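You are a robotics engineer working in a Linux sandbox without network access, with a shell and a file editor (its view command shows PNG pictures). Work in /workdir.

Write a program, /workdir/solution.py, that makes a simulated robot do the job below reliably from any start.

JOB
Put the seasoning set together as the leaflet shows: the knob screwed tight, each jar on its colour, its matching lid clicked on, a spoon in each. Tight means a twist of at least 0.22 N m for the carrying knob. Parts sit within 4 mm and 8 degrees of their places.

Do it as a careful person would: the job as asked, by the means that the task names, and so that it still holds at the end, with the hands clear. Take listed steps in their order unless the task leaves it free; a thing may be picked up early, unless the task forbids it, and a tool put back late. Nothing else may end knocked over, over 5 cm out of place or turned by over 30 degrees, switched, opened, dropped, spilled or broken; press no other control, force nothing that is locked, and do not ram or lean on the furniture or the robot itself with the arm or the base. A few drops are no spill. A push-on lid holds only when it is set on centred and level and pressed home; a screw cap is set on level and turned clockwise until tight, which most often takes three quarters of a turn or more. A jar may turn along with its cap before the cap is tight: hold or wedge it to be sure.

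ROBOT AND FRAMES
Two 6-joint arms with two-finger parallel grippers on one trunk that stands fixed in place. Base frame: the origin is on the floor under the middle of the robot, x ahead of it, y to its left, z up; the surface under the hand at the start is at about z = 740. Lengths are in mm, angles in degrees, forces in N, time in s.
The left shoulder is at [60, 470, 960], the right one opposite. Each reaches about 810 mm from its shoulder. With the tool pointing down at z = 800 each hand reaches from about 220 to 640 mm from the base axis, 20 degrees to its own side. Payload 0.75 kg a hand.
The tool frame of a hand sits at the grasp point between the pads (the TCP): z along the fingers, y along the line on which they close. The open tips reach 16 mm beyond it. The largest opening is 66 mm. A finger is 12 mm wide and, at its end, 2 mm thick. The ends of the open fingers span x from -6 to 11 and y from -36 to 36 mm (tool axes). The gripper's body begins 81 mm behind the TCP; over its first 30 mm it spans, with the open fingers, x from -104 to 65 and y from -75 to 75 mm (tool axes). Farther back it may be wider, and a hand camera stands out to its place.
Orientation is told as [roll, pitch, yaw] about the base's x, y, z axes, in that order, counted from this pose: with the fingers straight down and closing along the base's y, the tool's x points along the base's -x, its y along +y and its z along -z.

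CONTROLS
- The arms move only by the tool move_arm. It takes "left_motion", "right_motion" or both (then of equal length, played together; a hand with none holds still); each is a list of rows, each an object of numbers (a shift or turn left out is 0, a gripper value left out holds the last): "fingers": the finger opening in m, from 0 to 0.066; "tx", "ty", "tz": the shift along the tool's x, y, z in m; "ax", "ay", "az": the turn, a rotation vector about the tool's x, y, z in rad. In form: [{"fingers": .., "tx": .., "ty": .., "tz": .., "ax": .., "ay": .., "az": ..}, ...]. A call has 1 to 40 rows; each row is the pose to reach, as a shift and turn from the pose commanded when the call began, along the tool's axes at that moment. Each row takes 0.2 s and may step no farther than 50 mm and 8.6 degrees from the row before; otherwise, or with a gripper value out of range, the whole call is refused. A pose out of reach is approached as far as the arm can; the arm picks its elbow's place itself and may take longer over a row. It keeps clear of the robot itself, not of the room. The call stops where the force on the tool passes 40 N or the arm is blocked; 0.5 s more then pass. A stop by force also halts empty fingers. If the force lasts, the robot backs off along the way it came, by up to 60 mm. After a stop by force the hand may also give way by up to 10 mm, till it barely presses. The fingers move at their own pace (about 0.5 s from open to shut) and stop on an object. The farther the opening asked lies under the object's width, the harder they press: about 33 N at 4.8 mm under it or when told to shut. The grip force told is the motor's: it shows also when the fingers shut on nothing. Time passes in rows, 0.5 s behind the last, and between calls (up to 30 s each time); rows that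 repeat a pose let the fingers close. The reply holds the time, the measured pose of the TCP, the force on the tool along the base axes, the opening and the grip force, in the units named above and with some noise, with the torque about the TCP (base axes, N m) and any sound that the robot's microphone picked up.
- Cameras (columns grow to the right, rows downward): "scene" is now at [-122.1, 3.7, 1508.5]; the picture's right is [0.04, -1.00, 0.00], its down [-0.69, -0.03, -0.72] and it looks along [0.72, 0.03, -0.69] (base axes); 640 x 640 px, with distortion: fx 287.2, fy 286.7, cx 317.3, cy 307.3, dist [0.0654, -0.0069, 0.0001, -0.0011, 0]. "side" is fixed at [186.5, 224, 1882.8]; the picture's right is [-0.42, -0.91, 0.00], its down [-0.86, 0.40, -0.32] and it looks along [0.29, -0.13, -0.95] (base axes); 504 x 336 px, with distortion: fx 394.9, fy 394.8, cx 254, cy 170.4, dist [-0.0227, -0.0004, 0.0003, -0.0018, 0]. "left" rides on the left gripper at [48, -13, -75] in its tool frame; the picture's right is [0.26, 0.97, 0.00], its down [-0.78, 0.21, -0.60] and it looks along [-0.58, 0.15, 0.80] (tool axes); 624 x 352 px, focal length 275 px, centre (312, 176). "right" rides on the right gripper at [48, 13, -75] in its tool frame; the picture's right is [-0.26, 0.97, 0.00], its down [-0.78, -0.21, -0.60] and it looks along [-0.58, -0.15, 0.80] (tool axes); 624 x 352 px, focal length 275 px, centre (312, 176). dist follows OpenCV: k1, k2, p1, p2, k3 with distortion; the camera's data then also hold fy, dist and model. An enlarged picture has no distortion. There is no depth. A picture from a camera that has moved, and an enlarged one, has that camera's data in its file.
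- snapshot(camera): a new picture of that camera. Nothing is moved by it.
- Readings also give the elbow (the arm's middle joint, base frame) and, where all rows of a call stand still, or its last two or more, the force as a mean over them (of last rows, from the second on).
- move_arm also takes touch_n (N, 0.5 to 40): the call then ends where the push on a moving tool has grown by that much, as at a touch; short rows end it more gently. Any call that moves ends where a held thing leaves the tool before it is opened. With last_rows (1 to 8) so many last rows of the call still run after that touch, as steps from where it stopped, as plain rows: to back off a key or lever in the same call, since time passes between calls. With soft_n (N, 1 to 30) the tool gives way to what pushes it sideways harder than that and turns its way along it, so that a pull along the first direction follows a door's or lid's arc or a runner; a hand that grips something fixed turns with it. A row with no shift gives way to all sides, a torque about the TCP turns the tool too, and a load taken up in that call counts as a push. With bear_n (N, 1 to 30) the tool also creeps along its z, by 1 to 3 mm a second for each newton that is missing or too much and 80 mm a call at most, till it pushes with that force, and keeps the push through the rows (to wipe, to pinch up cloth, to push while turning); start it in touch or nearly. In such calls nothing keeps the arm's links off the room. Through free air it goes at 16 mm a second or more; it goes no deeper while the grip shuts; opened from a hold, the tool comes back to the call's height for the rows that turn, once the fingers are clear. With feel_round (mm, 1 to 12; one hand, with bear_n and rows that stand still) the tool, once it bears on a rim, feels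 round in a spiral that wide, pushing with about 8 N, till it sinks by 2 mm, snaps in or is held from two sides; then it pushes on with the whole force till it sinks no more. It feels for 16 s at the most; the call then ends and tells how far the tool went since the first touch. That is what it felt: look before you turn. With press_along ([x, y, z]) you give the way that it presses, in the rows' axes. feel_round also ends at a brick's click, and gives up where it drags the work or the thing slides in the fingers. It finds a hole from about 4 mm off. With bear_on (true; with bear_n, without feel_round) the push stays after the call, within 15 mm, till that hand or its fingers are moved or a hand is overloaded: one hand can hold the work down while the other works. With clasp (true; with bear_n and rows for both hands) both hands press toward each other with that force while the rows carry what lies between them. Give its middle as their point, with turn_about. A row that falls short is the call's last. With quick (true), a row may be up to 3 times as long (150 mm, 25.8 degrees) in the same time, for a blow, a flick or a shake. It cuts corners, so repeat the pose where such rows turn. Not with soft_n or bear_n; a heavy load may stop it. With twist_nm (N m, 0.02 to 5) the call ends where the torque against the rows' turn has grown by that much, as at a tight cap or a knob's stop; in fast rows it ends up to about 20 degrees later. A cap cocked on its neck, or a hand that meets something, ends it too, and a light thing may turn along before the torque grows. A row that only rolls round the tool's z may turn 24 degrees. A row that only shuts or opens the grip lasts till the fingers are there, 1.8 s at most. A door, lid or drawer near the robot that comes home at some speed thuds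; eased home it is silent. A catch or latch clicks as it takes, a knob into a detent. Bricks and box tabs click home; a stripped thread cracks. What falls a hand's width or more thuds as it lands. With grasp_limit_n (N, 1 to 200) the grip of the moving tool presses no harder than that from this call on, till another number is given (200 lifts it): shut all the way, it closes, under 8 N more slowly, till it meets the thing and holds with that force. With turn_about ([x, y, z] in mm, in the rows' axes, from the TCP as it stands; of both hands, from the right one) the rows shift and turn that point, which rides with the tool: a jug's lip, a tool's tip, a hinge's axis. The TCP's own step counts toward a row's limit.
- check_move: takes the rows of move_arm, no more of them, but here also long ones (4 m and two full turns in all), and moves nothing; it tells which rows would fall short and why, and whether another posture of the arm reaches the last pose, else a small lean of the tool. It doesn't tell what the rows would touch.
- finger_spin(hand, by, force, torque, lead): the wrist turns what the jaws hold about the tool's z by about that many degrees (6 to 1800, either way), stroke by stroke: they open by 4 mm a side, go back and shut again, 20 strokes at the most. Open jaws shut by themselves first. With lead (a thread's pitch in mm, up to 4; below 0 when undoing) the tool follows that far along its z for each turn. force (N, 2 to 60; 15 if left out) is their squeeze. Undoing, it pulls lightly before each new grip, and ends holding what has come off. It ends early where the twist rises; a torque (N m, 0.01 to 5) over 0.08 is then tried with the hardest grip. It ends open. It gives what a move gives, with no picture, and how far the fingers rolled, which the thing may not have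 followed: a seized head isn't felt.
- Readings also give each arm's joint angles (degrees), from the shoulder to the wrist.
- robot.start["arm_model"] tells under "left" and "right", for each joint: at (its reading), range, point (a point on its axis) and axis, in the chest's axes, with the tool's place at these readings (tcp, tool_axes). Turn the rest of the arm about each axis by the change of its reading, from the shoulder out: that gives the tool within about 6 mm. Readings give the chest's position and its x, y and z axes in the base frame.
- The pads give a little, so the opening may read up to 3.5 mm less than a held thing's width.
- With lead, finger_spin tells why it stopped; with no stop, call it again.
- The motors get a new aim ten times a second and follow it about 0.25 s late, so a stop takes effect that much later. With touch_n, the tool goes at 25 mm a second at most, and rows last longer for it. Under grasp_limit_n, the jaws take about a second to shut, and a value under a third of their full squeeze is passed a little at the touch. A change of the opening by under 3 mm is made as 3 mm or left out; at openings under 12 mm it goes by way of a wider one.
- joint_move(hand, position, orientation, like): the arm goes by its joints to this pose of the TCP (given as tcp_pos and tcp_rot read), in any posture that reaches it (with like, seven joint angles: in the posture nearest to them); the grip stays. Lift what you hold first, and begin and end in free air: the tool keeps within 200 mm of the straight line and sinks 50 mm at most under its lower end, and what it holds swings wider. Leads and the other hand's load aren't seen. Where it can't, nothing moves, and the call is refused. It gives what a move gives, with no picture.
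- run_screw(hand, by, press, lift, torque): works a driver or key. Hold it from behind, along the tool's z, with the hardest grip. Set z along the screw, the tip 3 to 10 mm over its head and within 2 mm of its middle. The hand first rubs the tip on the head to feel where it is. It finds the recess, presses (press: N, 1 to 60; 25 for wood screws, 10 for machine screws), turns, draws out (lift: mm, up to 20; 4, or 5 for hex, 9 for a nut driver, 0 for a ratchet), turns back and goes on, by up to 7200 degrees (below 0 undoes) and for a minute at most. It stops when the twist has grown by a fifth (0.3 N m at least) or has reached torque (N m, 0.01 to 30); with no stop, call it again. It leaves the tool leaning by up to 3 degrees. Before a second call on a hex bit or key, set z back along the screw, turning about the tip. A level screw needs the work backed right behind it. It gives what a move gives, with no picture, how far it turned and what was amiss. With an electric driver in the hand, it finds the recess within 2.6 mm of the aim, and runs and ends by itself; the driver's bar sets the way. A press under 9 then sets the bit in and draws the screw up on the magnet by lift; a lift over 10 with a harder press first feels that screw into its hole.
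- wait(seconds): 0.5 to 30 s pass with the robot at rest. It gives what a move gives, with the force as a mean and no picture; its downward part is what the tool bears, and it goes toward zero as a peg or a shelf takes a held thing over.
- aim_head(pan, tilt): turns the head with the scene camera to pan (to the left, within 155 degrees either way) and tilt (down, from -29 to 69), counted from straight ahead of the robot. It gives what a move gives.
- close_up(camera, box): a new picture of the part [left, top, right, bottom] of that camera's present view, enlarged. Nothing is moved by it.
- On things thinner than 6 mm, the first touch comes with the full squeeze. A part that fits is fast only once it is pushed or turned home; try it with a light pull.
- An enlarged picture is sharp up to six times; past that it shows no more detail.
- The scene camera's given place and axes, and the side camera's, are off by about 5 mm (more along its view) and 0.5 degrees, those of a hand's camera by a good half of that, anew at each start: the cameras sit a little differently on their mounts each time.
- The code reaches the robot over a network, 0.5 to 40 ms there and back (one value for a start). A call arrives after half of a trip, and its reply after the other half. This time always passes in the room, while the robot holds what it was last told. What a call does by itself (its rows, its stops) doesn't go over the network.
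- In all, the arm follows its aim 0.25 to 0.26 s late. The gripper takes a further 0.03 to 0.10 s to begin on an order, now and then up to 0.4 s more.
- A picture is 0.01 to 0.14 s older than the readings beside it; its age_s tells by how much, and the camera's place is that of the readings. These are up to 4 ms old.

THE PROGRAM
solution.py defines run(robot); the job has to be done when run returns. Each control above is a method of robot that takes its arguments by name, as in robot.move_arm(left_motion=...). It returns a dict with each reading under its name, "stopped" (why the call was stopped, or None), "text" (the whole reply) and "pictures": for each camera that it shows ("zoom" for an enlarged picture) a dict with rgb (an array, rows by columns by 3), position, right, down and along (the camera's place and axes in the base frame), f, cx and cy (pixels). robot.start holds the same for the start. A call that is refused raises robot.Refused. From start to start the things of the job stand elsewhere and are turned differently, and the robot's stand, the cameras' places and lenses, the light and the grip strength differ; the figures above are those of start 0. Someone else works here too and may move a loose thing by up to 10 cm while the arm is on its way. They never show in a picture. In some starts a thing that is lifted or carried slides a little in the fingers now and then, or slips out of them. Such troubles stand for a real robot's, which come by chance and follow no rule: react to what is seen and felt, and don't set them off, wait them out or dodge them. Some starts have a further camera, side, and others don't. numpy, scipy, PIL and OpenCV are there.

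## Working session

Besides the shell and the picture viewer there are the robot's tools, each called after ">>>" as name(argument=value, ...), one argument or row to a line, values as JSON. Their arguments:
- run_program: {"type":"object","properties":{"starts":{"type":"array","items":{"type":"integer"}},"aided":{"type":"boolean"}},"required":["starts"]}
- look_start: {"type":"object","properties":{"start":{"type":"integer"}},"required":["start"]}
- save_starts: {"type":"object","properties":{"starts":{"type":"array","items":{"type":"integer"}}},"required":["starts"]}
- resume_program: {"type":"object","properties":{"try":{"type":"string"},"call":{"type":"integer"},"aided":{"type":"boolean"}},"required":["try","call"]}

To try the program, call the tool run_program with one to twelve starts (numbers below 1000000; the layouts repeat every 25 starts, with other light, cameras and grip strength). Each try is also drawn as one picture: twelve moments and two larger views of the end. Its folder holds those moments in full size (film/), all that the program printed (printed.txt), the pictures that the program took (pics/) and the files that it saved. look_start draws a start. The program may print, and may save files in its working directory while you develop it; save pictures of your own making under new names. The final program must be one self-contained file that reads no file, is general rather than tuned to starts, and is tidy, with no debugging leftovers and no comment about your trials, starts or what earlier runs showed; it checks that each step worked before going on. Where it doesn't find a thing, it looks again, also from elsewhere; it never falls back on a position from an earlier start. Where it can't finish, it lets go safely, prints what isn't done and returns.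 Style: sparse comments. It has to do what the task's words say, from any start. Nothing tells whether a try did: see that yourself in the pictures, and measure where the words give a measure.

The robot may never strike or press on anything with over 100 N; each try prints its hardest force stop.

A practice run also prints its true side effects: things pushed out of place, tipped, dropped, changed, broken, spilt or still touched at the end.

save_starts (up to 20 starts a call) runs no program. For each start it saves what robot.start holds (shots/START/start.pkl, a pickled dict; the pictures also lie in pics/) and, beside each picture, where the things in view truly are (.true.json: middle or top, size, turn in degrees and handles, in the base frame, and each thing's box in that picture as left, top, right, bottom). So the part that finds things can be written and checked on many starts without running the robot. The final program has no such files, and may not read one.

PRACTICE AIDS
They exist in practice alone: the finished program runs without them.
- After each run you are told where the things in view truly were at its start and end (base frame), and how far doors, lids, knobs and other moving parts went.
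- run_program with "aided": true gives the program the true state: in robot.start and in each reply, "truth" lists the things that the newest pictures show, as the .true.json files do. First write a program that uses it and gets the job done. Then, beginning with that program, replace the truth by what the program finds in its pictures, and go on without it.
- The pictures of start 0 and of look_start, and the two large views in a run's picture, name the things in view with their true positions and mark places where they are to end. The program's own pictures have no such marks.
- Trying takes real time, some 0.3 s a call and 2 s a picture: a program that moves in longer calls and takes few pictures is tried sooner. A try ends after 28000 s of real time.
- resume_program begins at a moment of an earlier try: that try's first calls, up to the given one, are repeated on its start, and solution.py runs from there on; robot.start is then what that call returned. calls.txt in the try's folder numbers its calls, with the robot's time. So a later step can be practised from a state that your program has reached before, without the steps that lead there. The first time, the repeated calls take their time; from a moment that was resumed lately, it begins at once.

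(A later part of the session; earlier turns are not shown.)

```bash
cd /workdir && wc -l src/* && cat src/10_geom.py src/20_shapes.py
```

```text
   213 src/10_geom.py
   114 src/20_shapes.py
   279 src/30_vision.py
   118 src/35_search.py
   253 src/40_arm.py
    81 src/50_room.py
   290 src/60_eyes.py
   289 src/70_hands.py
   430 src/80_job.py
  2067 total
"""Assembles the seasoning set with two arms, guided by the head and hand cameras."""
import collections
import contextlib
import functools
import itertools

import cv2
import numpy as np
from scipy.optimize import least_squares
from scipy.spatial import ConvexHull, cKDTree
from scipy.spatial.transform import Rotation

TABLE = 740.0
UP = np.array([0.0, 0.0, 1.0])
DEG = np.pi / 180


# ---------------------------------------------------------------- geometry (mm, degrees)

def rot(axis, angle):
    i, j = (axis + 1) % 3, (axis + 2) % 3
    R = np.zeros(np.shape(angle) + (3, 3))
    R[..., axis, axis] = 1
    R[..., i, i] = R[..., j, j] = np.cos(angle * DEG)
    R[..., j, i] = np.sin(angle * DEG)
    R[..., i, j] = -R[..., j, i]
    return R


def pose(p=(0, 0, 0), R=np.eye(3)):
    T = np.zeros(np.broadcast_shapes(np.shape(p)[:-1], R.shape[:-2]) + (4, 4))
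    T[..., :3, :3], T[..., :3, 3], T[..., 3, 3] = R, p, 1
    return T


def flat(x, y, yaw=0.0, z=TABLE):
    return pose((x, y, z), rot(2, np.asarray(yaw)))


def inv(T):
    return pose(-T[:3, :3].T @ T[:3, 3], T[:3, :3].T)


def apply(T, points):
    points = np.asarray(points, float)
    return points @ T[..., :3, :3].swapaxes(-1, -2) + (T[..., None, :3, 3] if points.ndim > 1 else T[..., :3, 3])


def shifted(T, by):
    return pose(T[..., :3, 3] + by, T[..., :3, :3])


def backed(T, by):
    return T @ pose((0, 0, -by))


def from_twist(d):
    return pose(d[:3], Rotation.from_rotvec(d[3:]).as_matrix())


def to_twist(T):
    return np.r_[T[:3, 3], Rotation.from_matrix(T[:3, :3]).as_rotvec()]


def adjoint(T):
    """Carries twists from the frame T into the frame that T is given in."""
    R = T[:3, :3]
    return np.block([[R, np.cross(T[:3, 3], R, axisb=0).T], [0 * R, R]])


def norm(v):
    return np.linalg.norm(v, axis=-1)


def unit(v):
    v = np.asarray(v, float)
    return v / np.maximum(norm(v), 1e-9)[..., None]


def wrap(angle, period=360):
    return (angle + period / 2) % period - period / 2


def heading(v):
    return np.arctan2(v[..., 1], v[..., 0]) / DEG


def angle_between(a, b):
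    return np.arccos(np.clip(unit(a) @ unit(b), -1, 1)) / DEG


def align(a, b):
    """The smallest rotation that takes direction a to direction b."""
    return Rotation.from_rotvec(unit(np.cross(a, b)) * angle_between(a, b) * DEG).as_matrix()


class Frame:
    """A pose relative to a parent frame (or to the room), optionally with a shape."""

    def __init__(self, T, parent=None, shape=None):
        self.T, self.parent, self.shape = T, parent, shape

    @property
    def world(self):
        return self.T if self.parent is None else self.parent.world @ self.T

    @property
    def pos(self):
        return self.world[:3, 3]

    @property
    def axis(self):
        return self.world[:3, 2]

    def chain(self):
        return [self] + ([] if self.parent is None else self.parent.chain())

    def attach(self, parent):
        T = self.world
        self.T, self.parent = T if parent is None else inv(parent.world) @ T, parent


class Shape:
    """Turned solids, boxes and bores: edges to fit, and a distance for sight lines and clearance."""

    def __init__(self, opaque=None):
        self.rings, self.lines, self.cones, self.boxes, self.bores = [], [], [], [], []
        self.hulls, self.outlined, self.opaque = [], [], opaque or self
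        self.lo, self.hi = np.full(3, np.inf), np.full(3, -np.inf)

    def _grow(self, lo, hi):
        self.lo, self.hi = np.minimum(self.lo, lo), np.maximum(self.hi, hi)
        self.middle, self.radius = (self.lo + self.hi) / 2, norm(self.hi - self.lo) / 2
        return self

    def turned(self, profile, rings=None, outline=True):
        for (r0, z0), (r1, z1) in zip(profile, profile[1:]):
            if z1 > z0:
                self.cones.append((r0, z0, r1, z1))
                self.outlined += [(r0, z0, r1, z1)] * outline
                r = max(r0, r1)
                self._grow((-r, -r, z0), (r, r, z1))
        self.rings += [(0, 0, z, r) for r, z in (profile if rings is None else rings)]
        return self

    def box(self, lo, hi, edges=True):
        self.boxes.append((np.array(lo, float), np.array(hi, float)))
        corners = list(itertools.product(*zip(lo, hi)))
        self.lines += [(a, b) for a, b in itertools.combinations(corners, 2)
                       if edges and np.count_nonzero(np.subtract(a, b)) == 1]
        return self._grow(lo, hi)

    def hull(self, corners):
        self.hulls.append(np.unique(ConvexHull(corners).equations.round(6), axis=0))
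        return self._grow(np.min(corners, 0), np.max(corners, 0))

    def bore(self, r, z0, z1, rings, at=(0, 0)):
        self.bores.append((*at, r, z0, z1))
        self.rings += [(*at, z, r) for z in rings]
        return self

    def distance(self, P):
        r, z = np.hypot(P[..., 0], P[..., 1]), P[..., 2]
        d = np.full(r.shape, 1e3)
        for r0, z0, r1, z1 in self.cones:
            side, end = r - np.interp(z, (z0, z1), (r0, r1)), np.maximum(z0 - z, z - z1)
            d = np.minimum(d, np.where((side > 0) & (end > 0), np.hypot(side, end), np.maximum(side, end)))
        for lo, hi in self.boxes:
            out = np.maximum(lo - P, P - hi)
            d = np.minimum(d, norm(np.maximum(out, 0)) + np.minimum(out.max(-1), 0))
        for planes in self.hulls:
            d = np.minimum(d, (P @ planes[:, :3].T + planes[:, 3]).max(-1))
        for x, y, radius, z0, z1 in self.bores:
            d = np.maximum(d, np.minimum(radius - np.hypot(P[..., 0] - x, P[..., 1] - y), np.minimum(z - z0, z1 - z)))
        return d

    @functools.cache
    def cloud(self, step=2.0):
        """Points on the surface, about that far apart."""
        axes = [np.linspace(a, b, int((b - a) / 2) + 2) for a, b in zip(self.lo, self.hi)]
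        grid = np.stack(np.meshgrid(*axes), -1).reshape(-1, 3)
        points = grid[np.abs(self.distance(grid) + 0.6) < 1.1]
        points = points[np.argsort(-norm(points - self.middle))]
        return points[np.unique(((points - self.middle) // step), axis=0, return_index=True)[1]]

    @functools.cache
    def core_and_halo(self, count=60):
        """Scattered points inside the shape, and as many a little way outside it."""
        points = np.random.default_rng(0).uniform(self.lo - 10, self.hi + 10, (40000, 3))
        d = self.distance(points)
        beside = self.distance(points * (1, 1, 0) + self.middle * UP) > 4
        return points[d < 0][:count], points[(d > 4) & (d < 10) & beside][:count]

    def edges(self, eye, step):
        """Points and tangents on the creases, and on the outline as seen from the eye."""
        points, tangents = [], []
        for x, y, z, r in self.rings:
            a = np.linspace(0, 2 * np.pi, int(np.clip(2 * np.pi * r / step, 12, 90)), endpoint=False)
            points.append(np.c_[x + r * np.cos(a), y + r * np.sin(a), z + 0 * a])
            tangents.append(np.c_[-np.sin(a), np.cos(a), 0 * a])
        lines = list(self.lines)
        for r0, z0, r1, z1 in self.outlined:
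            c = (r0 + (r1 - r0) * (eye[2] - z0) / (z1 - z0)) / max(np.hypot(eye[0], eye[1]), 1e-6)
            for side in (-1, 1) if abs(c) < 1 else ():
                a = np.arctan2(eye[1], eye[0]) + side * np.arccos(c)
                lines.append([(r * np.cos(a), r * np.sin(a), z) for r, z in ((r0, z0), (r1, z1))])
        for a, b in np.array(lines, float).reshape(-1, 2, 3):
            n = int(np.clip(round(norm(b - a) / step), 0, 60))
            points.append(a + np.outer((np.arange(n) + 0.5) / max(n, 1), b - a))
            tangents.append(np.tile(unit(b - a), (n, 1)))
        return np.vstack(points), np.vstack(tangents)


# ---------------------------------------------------------------- the gripper and the parts

def finger_shape(side):
    sections = ((16, -2, 8, 1.5), (-46, -25, 27, 22), (-57, -30, 30, 26), (-81, -20, 20, 26))
    shape = Shape().hull([(x, side * y, z) for z, x0, x1, t in sections for x in (x0, x1) for y in (0, t)])
    a, b, c = (-1.87, 0, 16), (8.03, 0, 16), (8.03, side * 1.52, 16)
    shape.lines += [(a, b), (b, c), (a, (-14.03, side * 3.22, -20)), (c, (15.47, side * 16.7, -20))]
    return shape


def plate(bottom, top, hole_radius, hole_floor):
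    shape = Shape().box((-83, -83, bottom), (83, 83, top))
    for seat in SEATS:
        shape.bore(hole_radius, hole_floor or -5, 40, (top, hole_floor), seat)
    return shape


def spacer(length):
    shape = Shape().turned([(9, 0), (9, length)]).bore(4.6, -5, length + 5, (length - 1.3,))
    shape.rings += [(0, 0, length, 6.0)]
    return shape


def rack():
    shape = Shape().box((-110, -30, 0), (110, 30, 62))
    shape.rings += [(x, 0, 62, 9.1) for x in (-84, -28, 28, 84)]
    return shape


def pads(shape, places, half, bottom, top):
    for x, y in places:
        shape.box((x - half, y - half, bottom), (x + half, y + half, top), edges=False)
    return shape


FINGERS = {side: finger_shape(side) for side in (-1, 1)}
PALM = (Shape().box((-25, -75, -106), (22, 75, -81)).box((-30, -40, -200), (30, 40, -106))
        .box((-120, -24, -140), (-30, 24, -97)).box((20, -25, -104), (67, 25, -76)))
SEATS = [(43, 43), (-43, 43), (-43, -43), (43, -43)]
COLOURS = ('red', 'yellow', 'green', 'blue')
PLATE_TOP, SEAT_FLOOR, POST_TOP = 17.5, 12.7, 150.0
BAND = [(25.9, 33.7), (25.9, 52.7)]
SCOOP = [(1.5, 0), (4.5, 2.5), (6, 7), (5.8, 11), (4, 15.5), (2.1, 18), (2.1, 47.3)]
STOPPER = [(6.5, 47.3), (8.7, 49.3), (8.7, 55), (12.5, 55), (12.5, 58), (8.8, 58), (8.8, 75.7), (6, 78)]
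SHAPES = {
    'stand': plate(3, PLATE_TOP, 26.85, SEAT_FLOOR)
    .turned([(4, PLATE_TOP), (4, POST_TOP - 1), (3, POST_TOP)], rings=[(4, PLATE_TOP), (3, POST_TOP)]),
    'short spacer': spacer(22),
    'guard': plate(0, 6, 27.5, 0).turned([(11, 6), (11, 28)]).bore(4.65, -5, 40, (28,)),
    'long spacer': spacer(70),
    'knob': Shape().turned([(9.4, 0), (9.4, 12.4), (17, 16.85), (17, 27.85), (13.2, 32)]),
    'jar': Shape(Shape().turned(BAND).bore(25, 0, 70, ())).turned(BAND)
    .turned([(25.5, 0), (25.5, 58), (22.7, 62), (22.7, 70)], rings=[(25.5, 0), (22.7, 70)], outline=False),
    'lid': Shape().turned([(26, 0), (26, 12.25), (24.25, 14)]).bore(9.3, -5, 20, (13.4,)).bore(23.2, -5, 9.3, (0, 9.3)),
    'spoon': Shape().turned(SCOOP + STOPPER, rings=[(6.5, 47.3), (12.5, 55), (12.5, 58), (6, 78)]),
    'rack': rack(),
    'peg board': pads(Shape().box((-70, -25, 0), (70, 25, 8)), [(x, 0) for x in (-45, -10, 10, 45)], 3.5, 8, 24),
}
# The colours that each kind shows, and where. Jars and lids show their own.
LOOKS = {'stand': {'wood': plate(12, PLATE_TOP, 26.85, 0), 'painted': pads(Shape(), SEATS, 17, 11, 14)},
         'spoon': {'black': Shape().turned(STOPPER), 'white': Shape().turned(SCOOP)},
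         'short spacer': {'white': Shape().turned([(8.5, 18), (8.5, 22)]).bore(4.6, 0, 30, ()),
                          'black': Shape().turned([(3.5, 20), (3.5, 22)])},
         'long spacer': {'black': spacer(70)}}
FALLEN_LOOKS = {'short spacer': {'white': Shape().turned([(7, 0), (7, 22)])}}
# The ways in which a kind may rest other than upright: its tilt, the height of its middle, the step between turns.
FALLEN = {'short spacer': [(90, 9, 20)], 'long spacer': [(90, 9, 11)], 'spoon': [(101, 15.4, 10)],
          'jar': [(90, 25.8, 15), (180, 35, 360)], 'lid': [(180, 7, 360), (90, 26, 17)],
          'knob': [(90, 17, 24), (64, 15.1, 24), (180, 16, 360)]}
PERIODS = {'stand': 90, 'guard': 90, 'rack': 180, 'peg board': 180}
# Where each part is gripped: height on its axis, how far the fingertips reach past that, its width.
GRIPS = {'stand': (105, 14, 8), 'short spacer': (15, 8, 18), 'guard': (20, 9, 22), 'long spacer': (60, 10, 18),
         'knob': (22, 11, 34), 'jar': (54, 8, 51.5), 'lid': (8, 5, 52), 'spoon': (69, 8, 17.6), 'stem': (31, 5, 4.2),
         'short spacer foot': (4, 5, 18), 'long spacer foot': (14, 5, 18), 'knob foot': (4, 6, 18.8),
         'jar foot': (16, 9, 51.5), 'lid foot': (6, 5, 52)}
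WEIGHTS = {'stand': 0.45, 'guard': 0.07, 'jar': 0.06, 'jar foot': 0.06}


class Thing(Frame):
    def __init__(self, kind, T=None, colour=None):
        super().__init__(pose() if T is None else T, None, SHAPES[kind])
        self.kind, self.colour, self.name = kind, colour, f'{colour} {kind}' if colour else kind
        self.doubtful, self.not_at = False, []

    @property
    def looks(self):
        usual = LOOKS.get(self.kind, {self.colour or 'wood': self.shape.opaque})
        return usual if self.upright else FALLEN_LOOKS.get(self.kind, usual)

    @property
    def middle(self):
        return apply(self.world, self.shape.middle)

    @property
    def upright(self):
        return self.axis[2] > 0.95

    def stances(self):
        """For each way of resting, its poses with the middle over the origin of a level surface."""
        ways = [(0, self.shape.middle[2], 5 if self.kind in PERIODS else 360)] + FALLEN.get(self.kind, [])
        return [pose(height * UP, rot(2, np.arange(0, PERIODS.get(self.kind, 360), step)) @ rot(1, tilt))
                @ pose(-self.shape.middle) for tilt, height, step in ways]

    def unturned(self, basis):
        """The same freedom, without the turn that cannot be seen on a round part."""
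        return basis if self.kind in PERIODS else basis * np.array([1, 1, 1, 1, 1, 0])[:, None]

    def resting(self, shift=8.0):
        """How it may differ from where it is thought to rest."""
        loose = 4 if not self.upright else 10 if self.kind == 'spoon' else 1
        basis = freedom((shift, shift, 0.6 * loose), (0.3 * loose, 0.3 * loose, 0.8 * shift))
        return self.unturned(adjoint(inv(self.world) @ pose(self.middle)) @ basis)
```

```bash
cd /workdir && cat src/30_vision.py
```

```text
# ---------------------------------------------------------------- pictures and model fitting

# Hue against the table, its half width, and the least strength.
HUES = {'red': (-2, 18, 0.2), 'yellow': (84, 14, 0.33), 'green': (142, 16, 0.17), 'blue': (-124, 18, 0.24),
        'wood': (57, 13, 0.1)}


def ramp(x, zero, one):
    return np.clip((x - zero) / (one - zero), 0, 1)


def blur(image, sigma):
    return cv2.GaussianBlur(image.astype(np.float32), (0, 0), sigma)


def sample(image, uv):
    count = np.size(uv) // 2
    rows = np.resize(np.asarray(uv, np.float32), (count // 1024 + 1, 1024, 2))
    out = cv2.remap(image, rows, None, cv2.INTER_LINEAR, borderMode=cv2.BORDER_CONSTANT)
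    return out.reshape((-1,) + image.shape[2:])[:count].reshape(np.shape(uv)[:-1] + image.shape[2:])


def camera_pose(picture):
    axes = np.array([picture[k] for k in ('right', 'down', 'along')], float).T
    return pose(picture['position'], Rotation.from_matrix(axes).as_matrix())


def crop(uv, size, zoom):
    """The box, shaped like the picture and inside it, that holds these pixels."""
    size = np.array(size)
    lo, hi = np.clip(uv.min(0), 0, size), np.clip(uv.max(0), 0, size)
    span = np.round(size * np.clip(((hi - lo) / size).max(), 1 / zoom, 1))
    corner = np.clip((lo + hi - span) // 2, 0, size - span)
    return [int(v) for v in np.r_[corner, corner + span]]


def mosaic(tiles, f=1200.0):
    """Joins enlarged parts of one camera's view into one picture."""
    corners = np.array([[(np.array(c) - (t['cx'], t['cy'])) * f / t['f'] for c in ((0, 0), t['rgb'].shape[1::-1])]
                        for t in tiles])
    lo = corners[:, 0].min(0)
    width, height = (corners[:, 1].max(0) - lo).astype(int)
    rgb = np.zeros((height, width, 3), np.uint8)
    for tile, corner in zip(tiles, corners[:, 0]):
        scale = f / tile['f']
        cv2.warpAffine(np.asarray(tile['rgb']), np.c_[np.eye(2) * scale, corner - lo + (scale - 1) / 2],
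                       (width, height), rgb, cv2.INTER_LINEAR, cv2.BORDER_TRANSPARENT)
    return {'rgb': rgb, 'f': f, 'cx': -lo[0], 'cy': -lo[1]}


class View:
    """A picture, its camera's frame, and the gripper frames that may stand in the way."""

    def __init__(self, picture, camera, blockers=()):
        self.picture, self.rgb, self.camera, self.blockers = picture, np.asarray(picture['rgb']), camera, list(blockers)
        self.f, self.centre = float(picture['f']), np.array([picture['cx'], picture['cy']], float) - 0.5
        self.size = np.array(self.rgb.shape[1::-1])

    def project(self, points):
        P = apply(inv(self.camera.world), points)
        return P[..., :2] / np.maximum(P[..., 2:], 1.0) * self.f + self.centre

    def inside(self, uv, margin=3):
        return np.all((uv >= margin) & (uv <= self.size - 1 - margin), axis=-1)

    def on_level(self, uv, z):
        T = self.camera.world
        xy = (np.asarray(uv, float) - self.centre) / self.f
        ray = xy @ T[:3, :2].T + T[:3, 2]
        return T[:3, 3] + ray * ((z - T[2, 3]) / np.minimum(ray[..., 2:], -1e-3))

    def scale(self, point):
        return self.f / norm(point - self.camera.pos)

    def tensor(self):
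        """Colour structure tensor of the picture's relative contrast."""
        image = blur(self.rgb, 0.9)
        level = blur(image.mean(2), 3.0) + 35
        gx, gy = (cv2.Scharr(image, -1, 1 - k, k) / (32 * level[..., None]) for k in (0, 1))
        return np.dstack([(gx * gx).sum(2), (gx * gy).sum(2), (gy * gy).sum(2)])

    def colours(self):
        """How surely each pixel shows each colour, judged against the table near it."""
        logs = np.log(blur(self.rgb, 0.8) + 6)
        tone = np.dstack([logs[..., 0] - logs[..., 1], logs[..., 1] - logs[..., 2], logs.mean(2)])
        size = tuple(self.size)
        small = cv2.resize(tone, (160, 160 * size[1] // size[0]), interpolation=cv2.INTER_NEAREST)
        grid = np.stack(np.meshgrid(*map(np.arange, small.shape[1::-1])), -1) * size[0] / 160
        points = self.on_level(grid, TABLE)
        clear = self.visible(points.reshape(-1, 3), ()).reshape(grid.shape[:2])
        likely = clear & np.all(np.abs(points[..., :2] - (500, 30)) < (300, 570), -1)
        tones = np.vstack([small[likely], tone[size[1] // 4, size[0] // 2]]) / (1, 1, 8)
        table = tones[::7][np.argmax(cKDTree(tones).query_ball_point(tones[::7], 0.04, return_length=True))] * (1, 1, 8)
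        for spread, reach in ((0.06, 8), (0.045, 4), (0.04, 3)):
            weight = (np.exp(-0.5 * norm((small - table) / (spread, spread, 0.3)) ** 2) * likely)[..., None]
            table = (blur(small * weight, reach) + 0.02 * table) / (blur(weight, reach)[..., None] + 0.02)
        a, b, light = np.moveaxis(tone - cv2.resize(table.astype(np.float32), size), -1, 0)
        hue, vivid = np.arctan2(b, a) / DEG, np.hypot(a, b)
        maps = {name: ramp(np.abs(wrap(hue - middle)), width + 8, width) * ramp(vivid, least, least + 0.15)
                for name, (middle, width, least) in HUES.items()}
        maps['painted'] = sum(maps[name] for name in COLOURS)
        maps['wood'] = maps['wood'] * (1 - maps['yellow'])
        maps['black'] = ramp(light, -0.55, -0.9) * ramp(vivid, 0.45, 0.3)
        maps['white'] = ramp(b, -0.02, -0.06) * ramp(vivid, 0.25, 0.18) * ramp(light, -0.7, -0.45)
        maps['table'] = ramp(vivid, 0.14, 0.1)
        maps['clear'] = cv2.resize(cv2.erode(clear.astype(np.float32), np.ones((3, 3))), size) * (self.rgb.max(2) > 0)
        return {name: (image * maps['clear']).astype(np.float32) for name, image in maps.items()}

    def visible(self, points, bodies, gap=0.35, glass=True):
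        """Which points are in the picture and not behind one of the bodies or a gripper."""
        eye = self.camera.pos
        seen = self.inside(self.project(points), -40) & ((points - eye) @ self.camera.axis > 20)
        length, ray = norm(eye - points), unit(eye - points)
        for body in list(bodies) + self.blockers:
            shape, back = body.shape.opaque if glass else body.shape, inv(body.world)
            start, way = apply(back, points), ray @ back[:3, :3].T
            with np.errstate(divide='ignore', invalid='ignore'):
                a, b = (shape.lo - 6 - start) / way, (shape.hi + 6 - start) / way
            near = np.maximum(np.fmin(a, b).max(1), 0.5)
            far = np.minimum(np.fmax(a, b).min(1), length - 25)
            i = np.flatnonzero(seen & (far > near))
            if len(i):
                steps = near[i, None] + (far - near)[i, None] * np.linspace(0, 1, 36) ** 1.5
                depth = shape.distance(start[i, None] + way[i, None] * steps[..., None]).min(1)
                seen[i] = depth > (1.0 if body in self.blockers else -gap)
        return seen


def across(tensor, normal):
    """Squared contrast across edges with this normal, less what runs the wrong way."""
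    nx, ny = normal[..., 0], normal[..., 1]
    a = tensor[..., 0] * nx * nx + 2 * tensor[..., 1] * nx * ny + tensor[..., 2] * ny * ny
    return np.maximum(3 * a - 2 * (tensor[..., 0] + tensor[..., 2]), 0)


def trust(contrast2):
    return contrast2 / (contrast2 + 0.028 ** 2)


class Outline:
    """The edges of one body that one view should show."""

    def __init__(self, view, body, others=(), spacing=4.0):
        self.view, self.body = view, body
        T = body.world
        step = spacing / view.scale(apply(T, body.shape.middle))
        points, tangents = body.shape.edges(apply(inv(T), view.camera.pos), max(step, 0.7))
        seen = view.visible(apply(T, points), {body, *others} - set(view.blockers))
        self.points, self.tangents = points[seen], tangents[seen]
        self.place()

    def place(self):
        T = self.body.world
        self.xyz = apply(T, self.points)
        self.uv = self.view.project(self.xyz)
        along = unit(self.view.project(apply(T, self.points + 0.1 * self.tangents)) - self.uv)
        self.normal = along[:, ::-1] * (1, -1)

    def find_edges(self, reach, keep=4):
        """For each point, the offsets and strengths of the best edges along its normal."""
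        offsets = np.arange(-np.ceil(reach) - 1, np.ceil(reach) + 1.1, 0.5)
        uv = self.uv[:, None] + self.normal[:, None] * offsets[:, None]
        c = across(sample(self.view.tensor, uv), self.normal[:, None]) * self.view.inside(uv, 1)
        g = np.sqrt(c)
        left, mid, right = g[:, :-4], g[:, 2:-2], g[:, 4:]
        peak = (mid >= g[:, 1:-3]) & (mid > g[:, 3:-1]) & (left > 0) & (right > 0)
        strength = np.where(peak, trust(c[:, 2:-2]), 0)
        fine = np.clip((right - left) / np.maximum(2 * (2 * mid - left - right), 1e-9), -0.5, 0.5)
        best = np.argsort(-strength, 1)[:, :keep]
        return np.take_along_axis(offsets[2:-2] + fine, best, 1), np.take_along_axis(strength, best, 1)

    def support(self, within=1.3):
        """The share of the outline that lies on an edge in the picture."""
        self.place()
        shown = self.view.inside(self.uv)
        if shown.sum() < 6:
            return 0.0
        offset, strength = self.find_edges(3)
        return float((np.minimum(2 * strength, 1) * (np.abs(offset) < within)).max(1)[shown].mean())

    def slope(self, frame):
        """Pixels that each point moves along its normal per twist of the frame."""
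        sign = (frame in self.body.chain()) - (frame in self.view.camera.chain())
        C, T = self.view.camera.world, frame.world
        P = apply(inv(C), self.xyz)
        pull = np.c_[self.normal, -(self.normal * P[:, :2]).sum(1) / P[:, 2]] * (self.view.f / P[:, 2:])
        pull = pull @ C[:3, :3].T @ T[:3, :3]
        return sign * np.c_[pull, np.cross(apply(inv(T), self.xyz), pull)]


def support(outlines):
    counts = [o.view.inside(o.uv).sum() for o in outlines]
    return np.average([o.support() for o in outlines], weights=counts) if sum(counts) else 0.0


def best_shift(outlines, radius):
    """The shift in the picture, within the radius, that lays these outlines best on its edges."""
    view = outlines[0].view
    uv, normal = np.vstack([o.uv for o in outlines]), np.vstack([o.normal for o in outlines])
    cell = max(1.0, radius / 24)
    n = int(np.ceil(radius / cell))
    sector = np.round(np.arctan2(normal[:, 1], normal[:, 0]) / (np.pi / 8)).astype(int) % 8
    grid = np.stack(np.meshgrid(np.arange(-n, n + 1), np.arange(-n, n + 1)), -1).reshape(-1, 2) * cell
    score = np.zeros(len(grid))
    lo = np.clip(uv.min(0) - 1.4 * radius - 12, 0, view.size - 2).astype(int)
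    hi = np.clip(uv.max(0) + 1.4 * radius + 12, lo + 2, view.size).astype(int)
    tensor = view.tensor[lo[1]:hi[1], lo[0]:hi[0]]
    for k in np.unique(sector):
        edge = trust(across(tensor, np.array([np.cos(k * np.pi / 8), np.sin(k * np.pi / 8)], np.float32)))
        edge = blur(edge, 0.8 * cell + 0.4) - 0.7 * blur(edge, 3 * cell + 3)
        score += sample(edge, uv[sector == k, None] - lo + grid).sum(0)
    score *= 1 - 0.3 * (norm(grid) / radius) ** 2
    return grid[np.argmax(np.where(norm(grid) <= radius, score, 0))]


def freedom(shift, turn):
    """Twists of one standard deviation along and about a frame's own axes."""
    return np.diag(np.r_[np.broadcast_to(shift, 3), np.broadcast_to(turn, 3) * DEG])


def fit(groups, free, others=()):
    """Moves the free frames until the bodies' edges lie on those in the pictures.

    groups: (view, bodies, search radius in mm); free: frame -> its likely twists as columns.
    Returns the outlines and each frame's remaining covariance.
    """
    frames = list(free)
    start = {f: f.T.copy() for f in frames}
    ends = np.cumsum([0] + [free[f].shape[1] for f in frames])
    spans = {f: slice(a, b) for f, a, b in zip(frames, ends, ends[1:])}
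    u, hessian = np.zeros(ends[-1]), np.eye(ends[-1])
    others = {*others, *(b for _, bodies, _ in groups for b in bodies)}

    def trace():
        sets = [[Outline(view, b, others) for b in bodies] for view, bodies, _ in groups]
        return [[o for o in outlines if len(o.points)] for outlines in sets]

    def slopes(outline):
        return np.hstack([outline.slope(f) @ free[f] for f in frames])

    def solve(J, target, weight):
        H = J.T @ (J * weight[:, None]) + np.eye(len(u))
        return np.linalg.solve(H, J.T @ (weight * target) - u), H

    def advance(step):
        u[:] += step
        for f in frames:
            f.T = start[f] @ from_twist(free[f] @ u[spans[f]])

    rough = []
    for (view, bodies, radius), outlines in zip(groups, trace()):
        if radius and outlines:
            shift = best_shift(outlines, max(3.0, radius * view.scale(outlines[0].xyz.mean(0))))
            rough += [(slopes(o), o.normal @ shift) for o in outlines]
    if rough:
        J, target = np.vstack([r[0] for r in rough]), np.concatenate([r[1] for r in rough])
        advance(solve(J, target, np.full(len(J), 0.003))[0])
    outlines = []
    for retrace, widths in ((1, (7, 5, 4)), (0, (4, 3, 2.2)), (1, (2.2, 1.6, 1.2)), (0, (1.2, 1.0, 1.0))):
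        if retrace:
            outlines = sum(trace(), [])
        if not outlines:
            break
        for o in outlines:
            o.place()
        J = np.vstack([slopes(o) for o in outlines])
        offset, strength = (np.vstack(a) for a in zip(*[o.find_edges(2.5 * widths[0]) for o in outlines]))
        step = np.zeros(len(u))
        for width in np.repeat(widths, 3):
            w = strength * np.exp(-0.5 * ((offset - (J @ step)[:, None]) / width) ** 2)
            total = w.sum(1) + 1e-9
            step, hessian = solve(J, (w * offset).sum(1) / total, total / (total + 0.3) / (2 * width ** 2))
        advance(step)
    spread = np.linalg.inv(hessian)
    return outlines, {f: free[f] @ spread[spans[f], spans[f]] @ free[f].T for f in frames}
```

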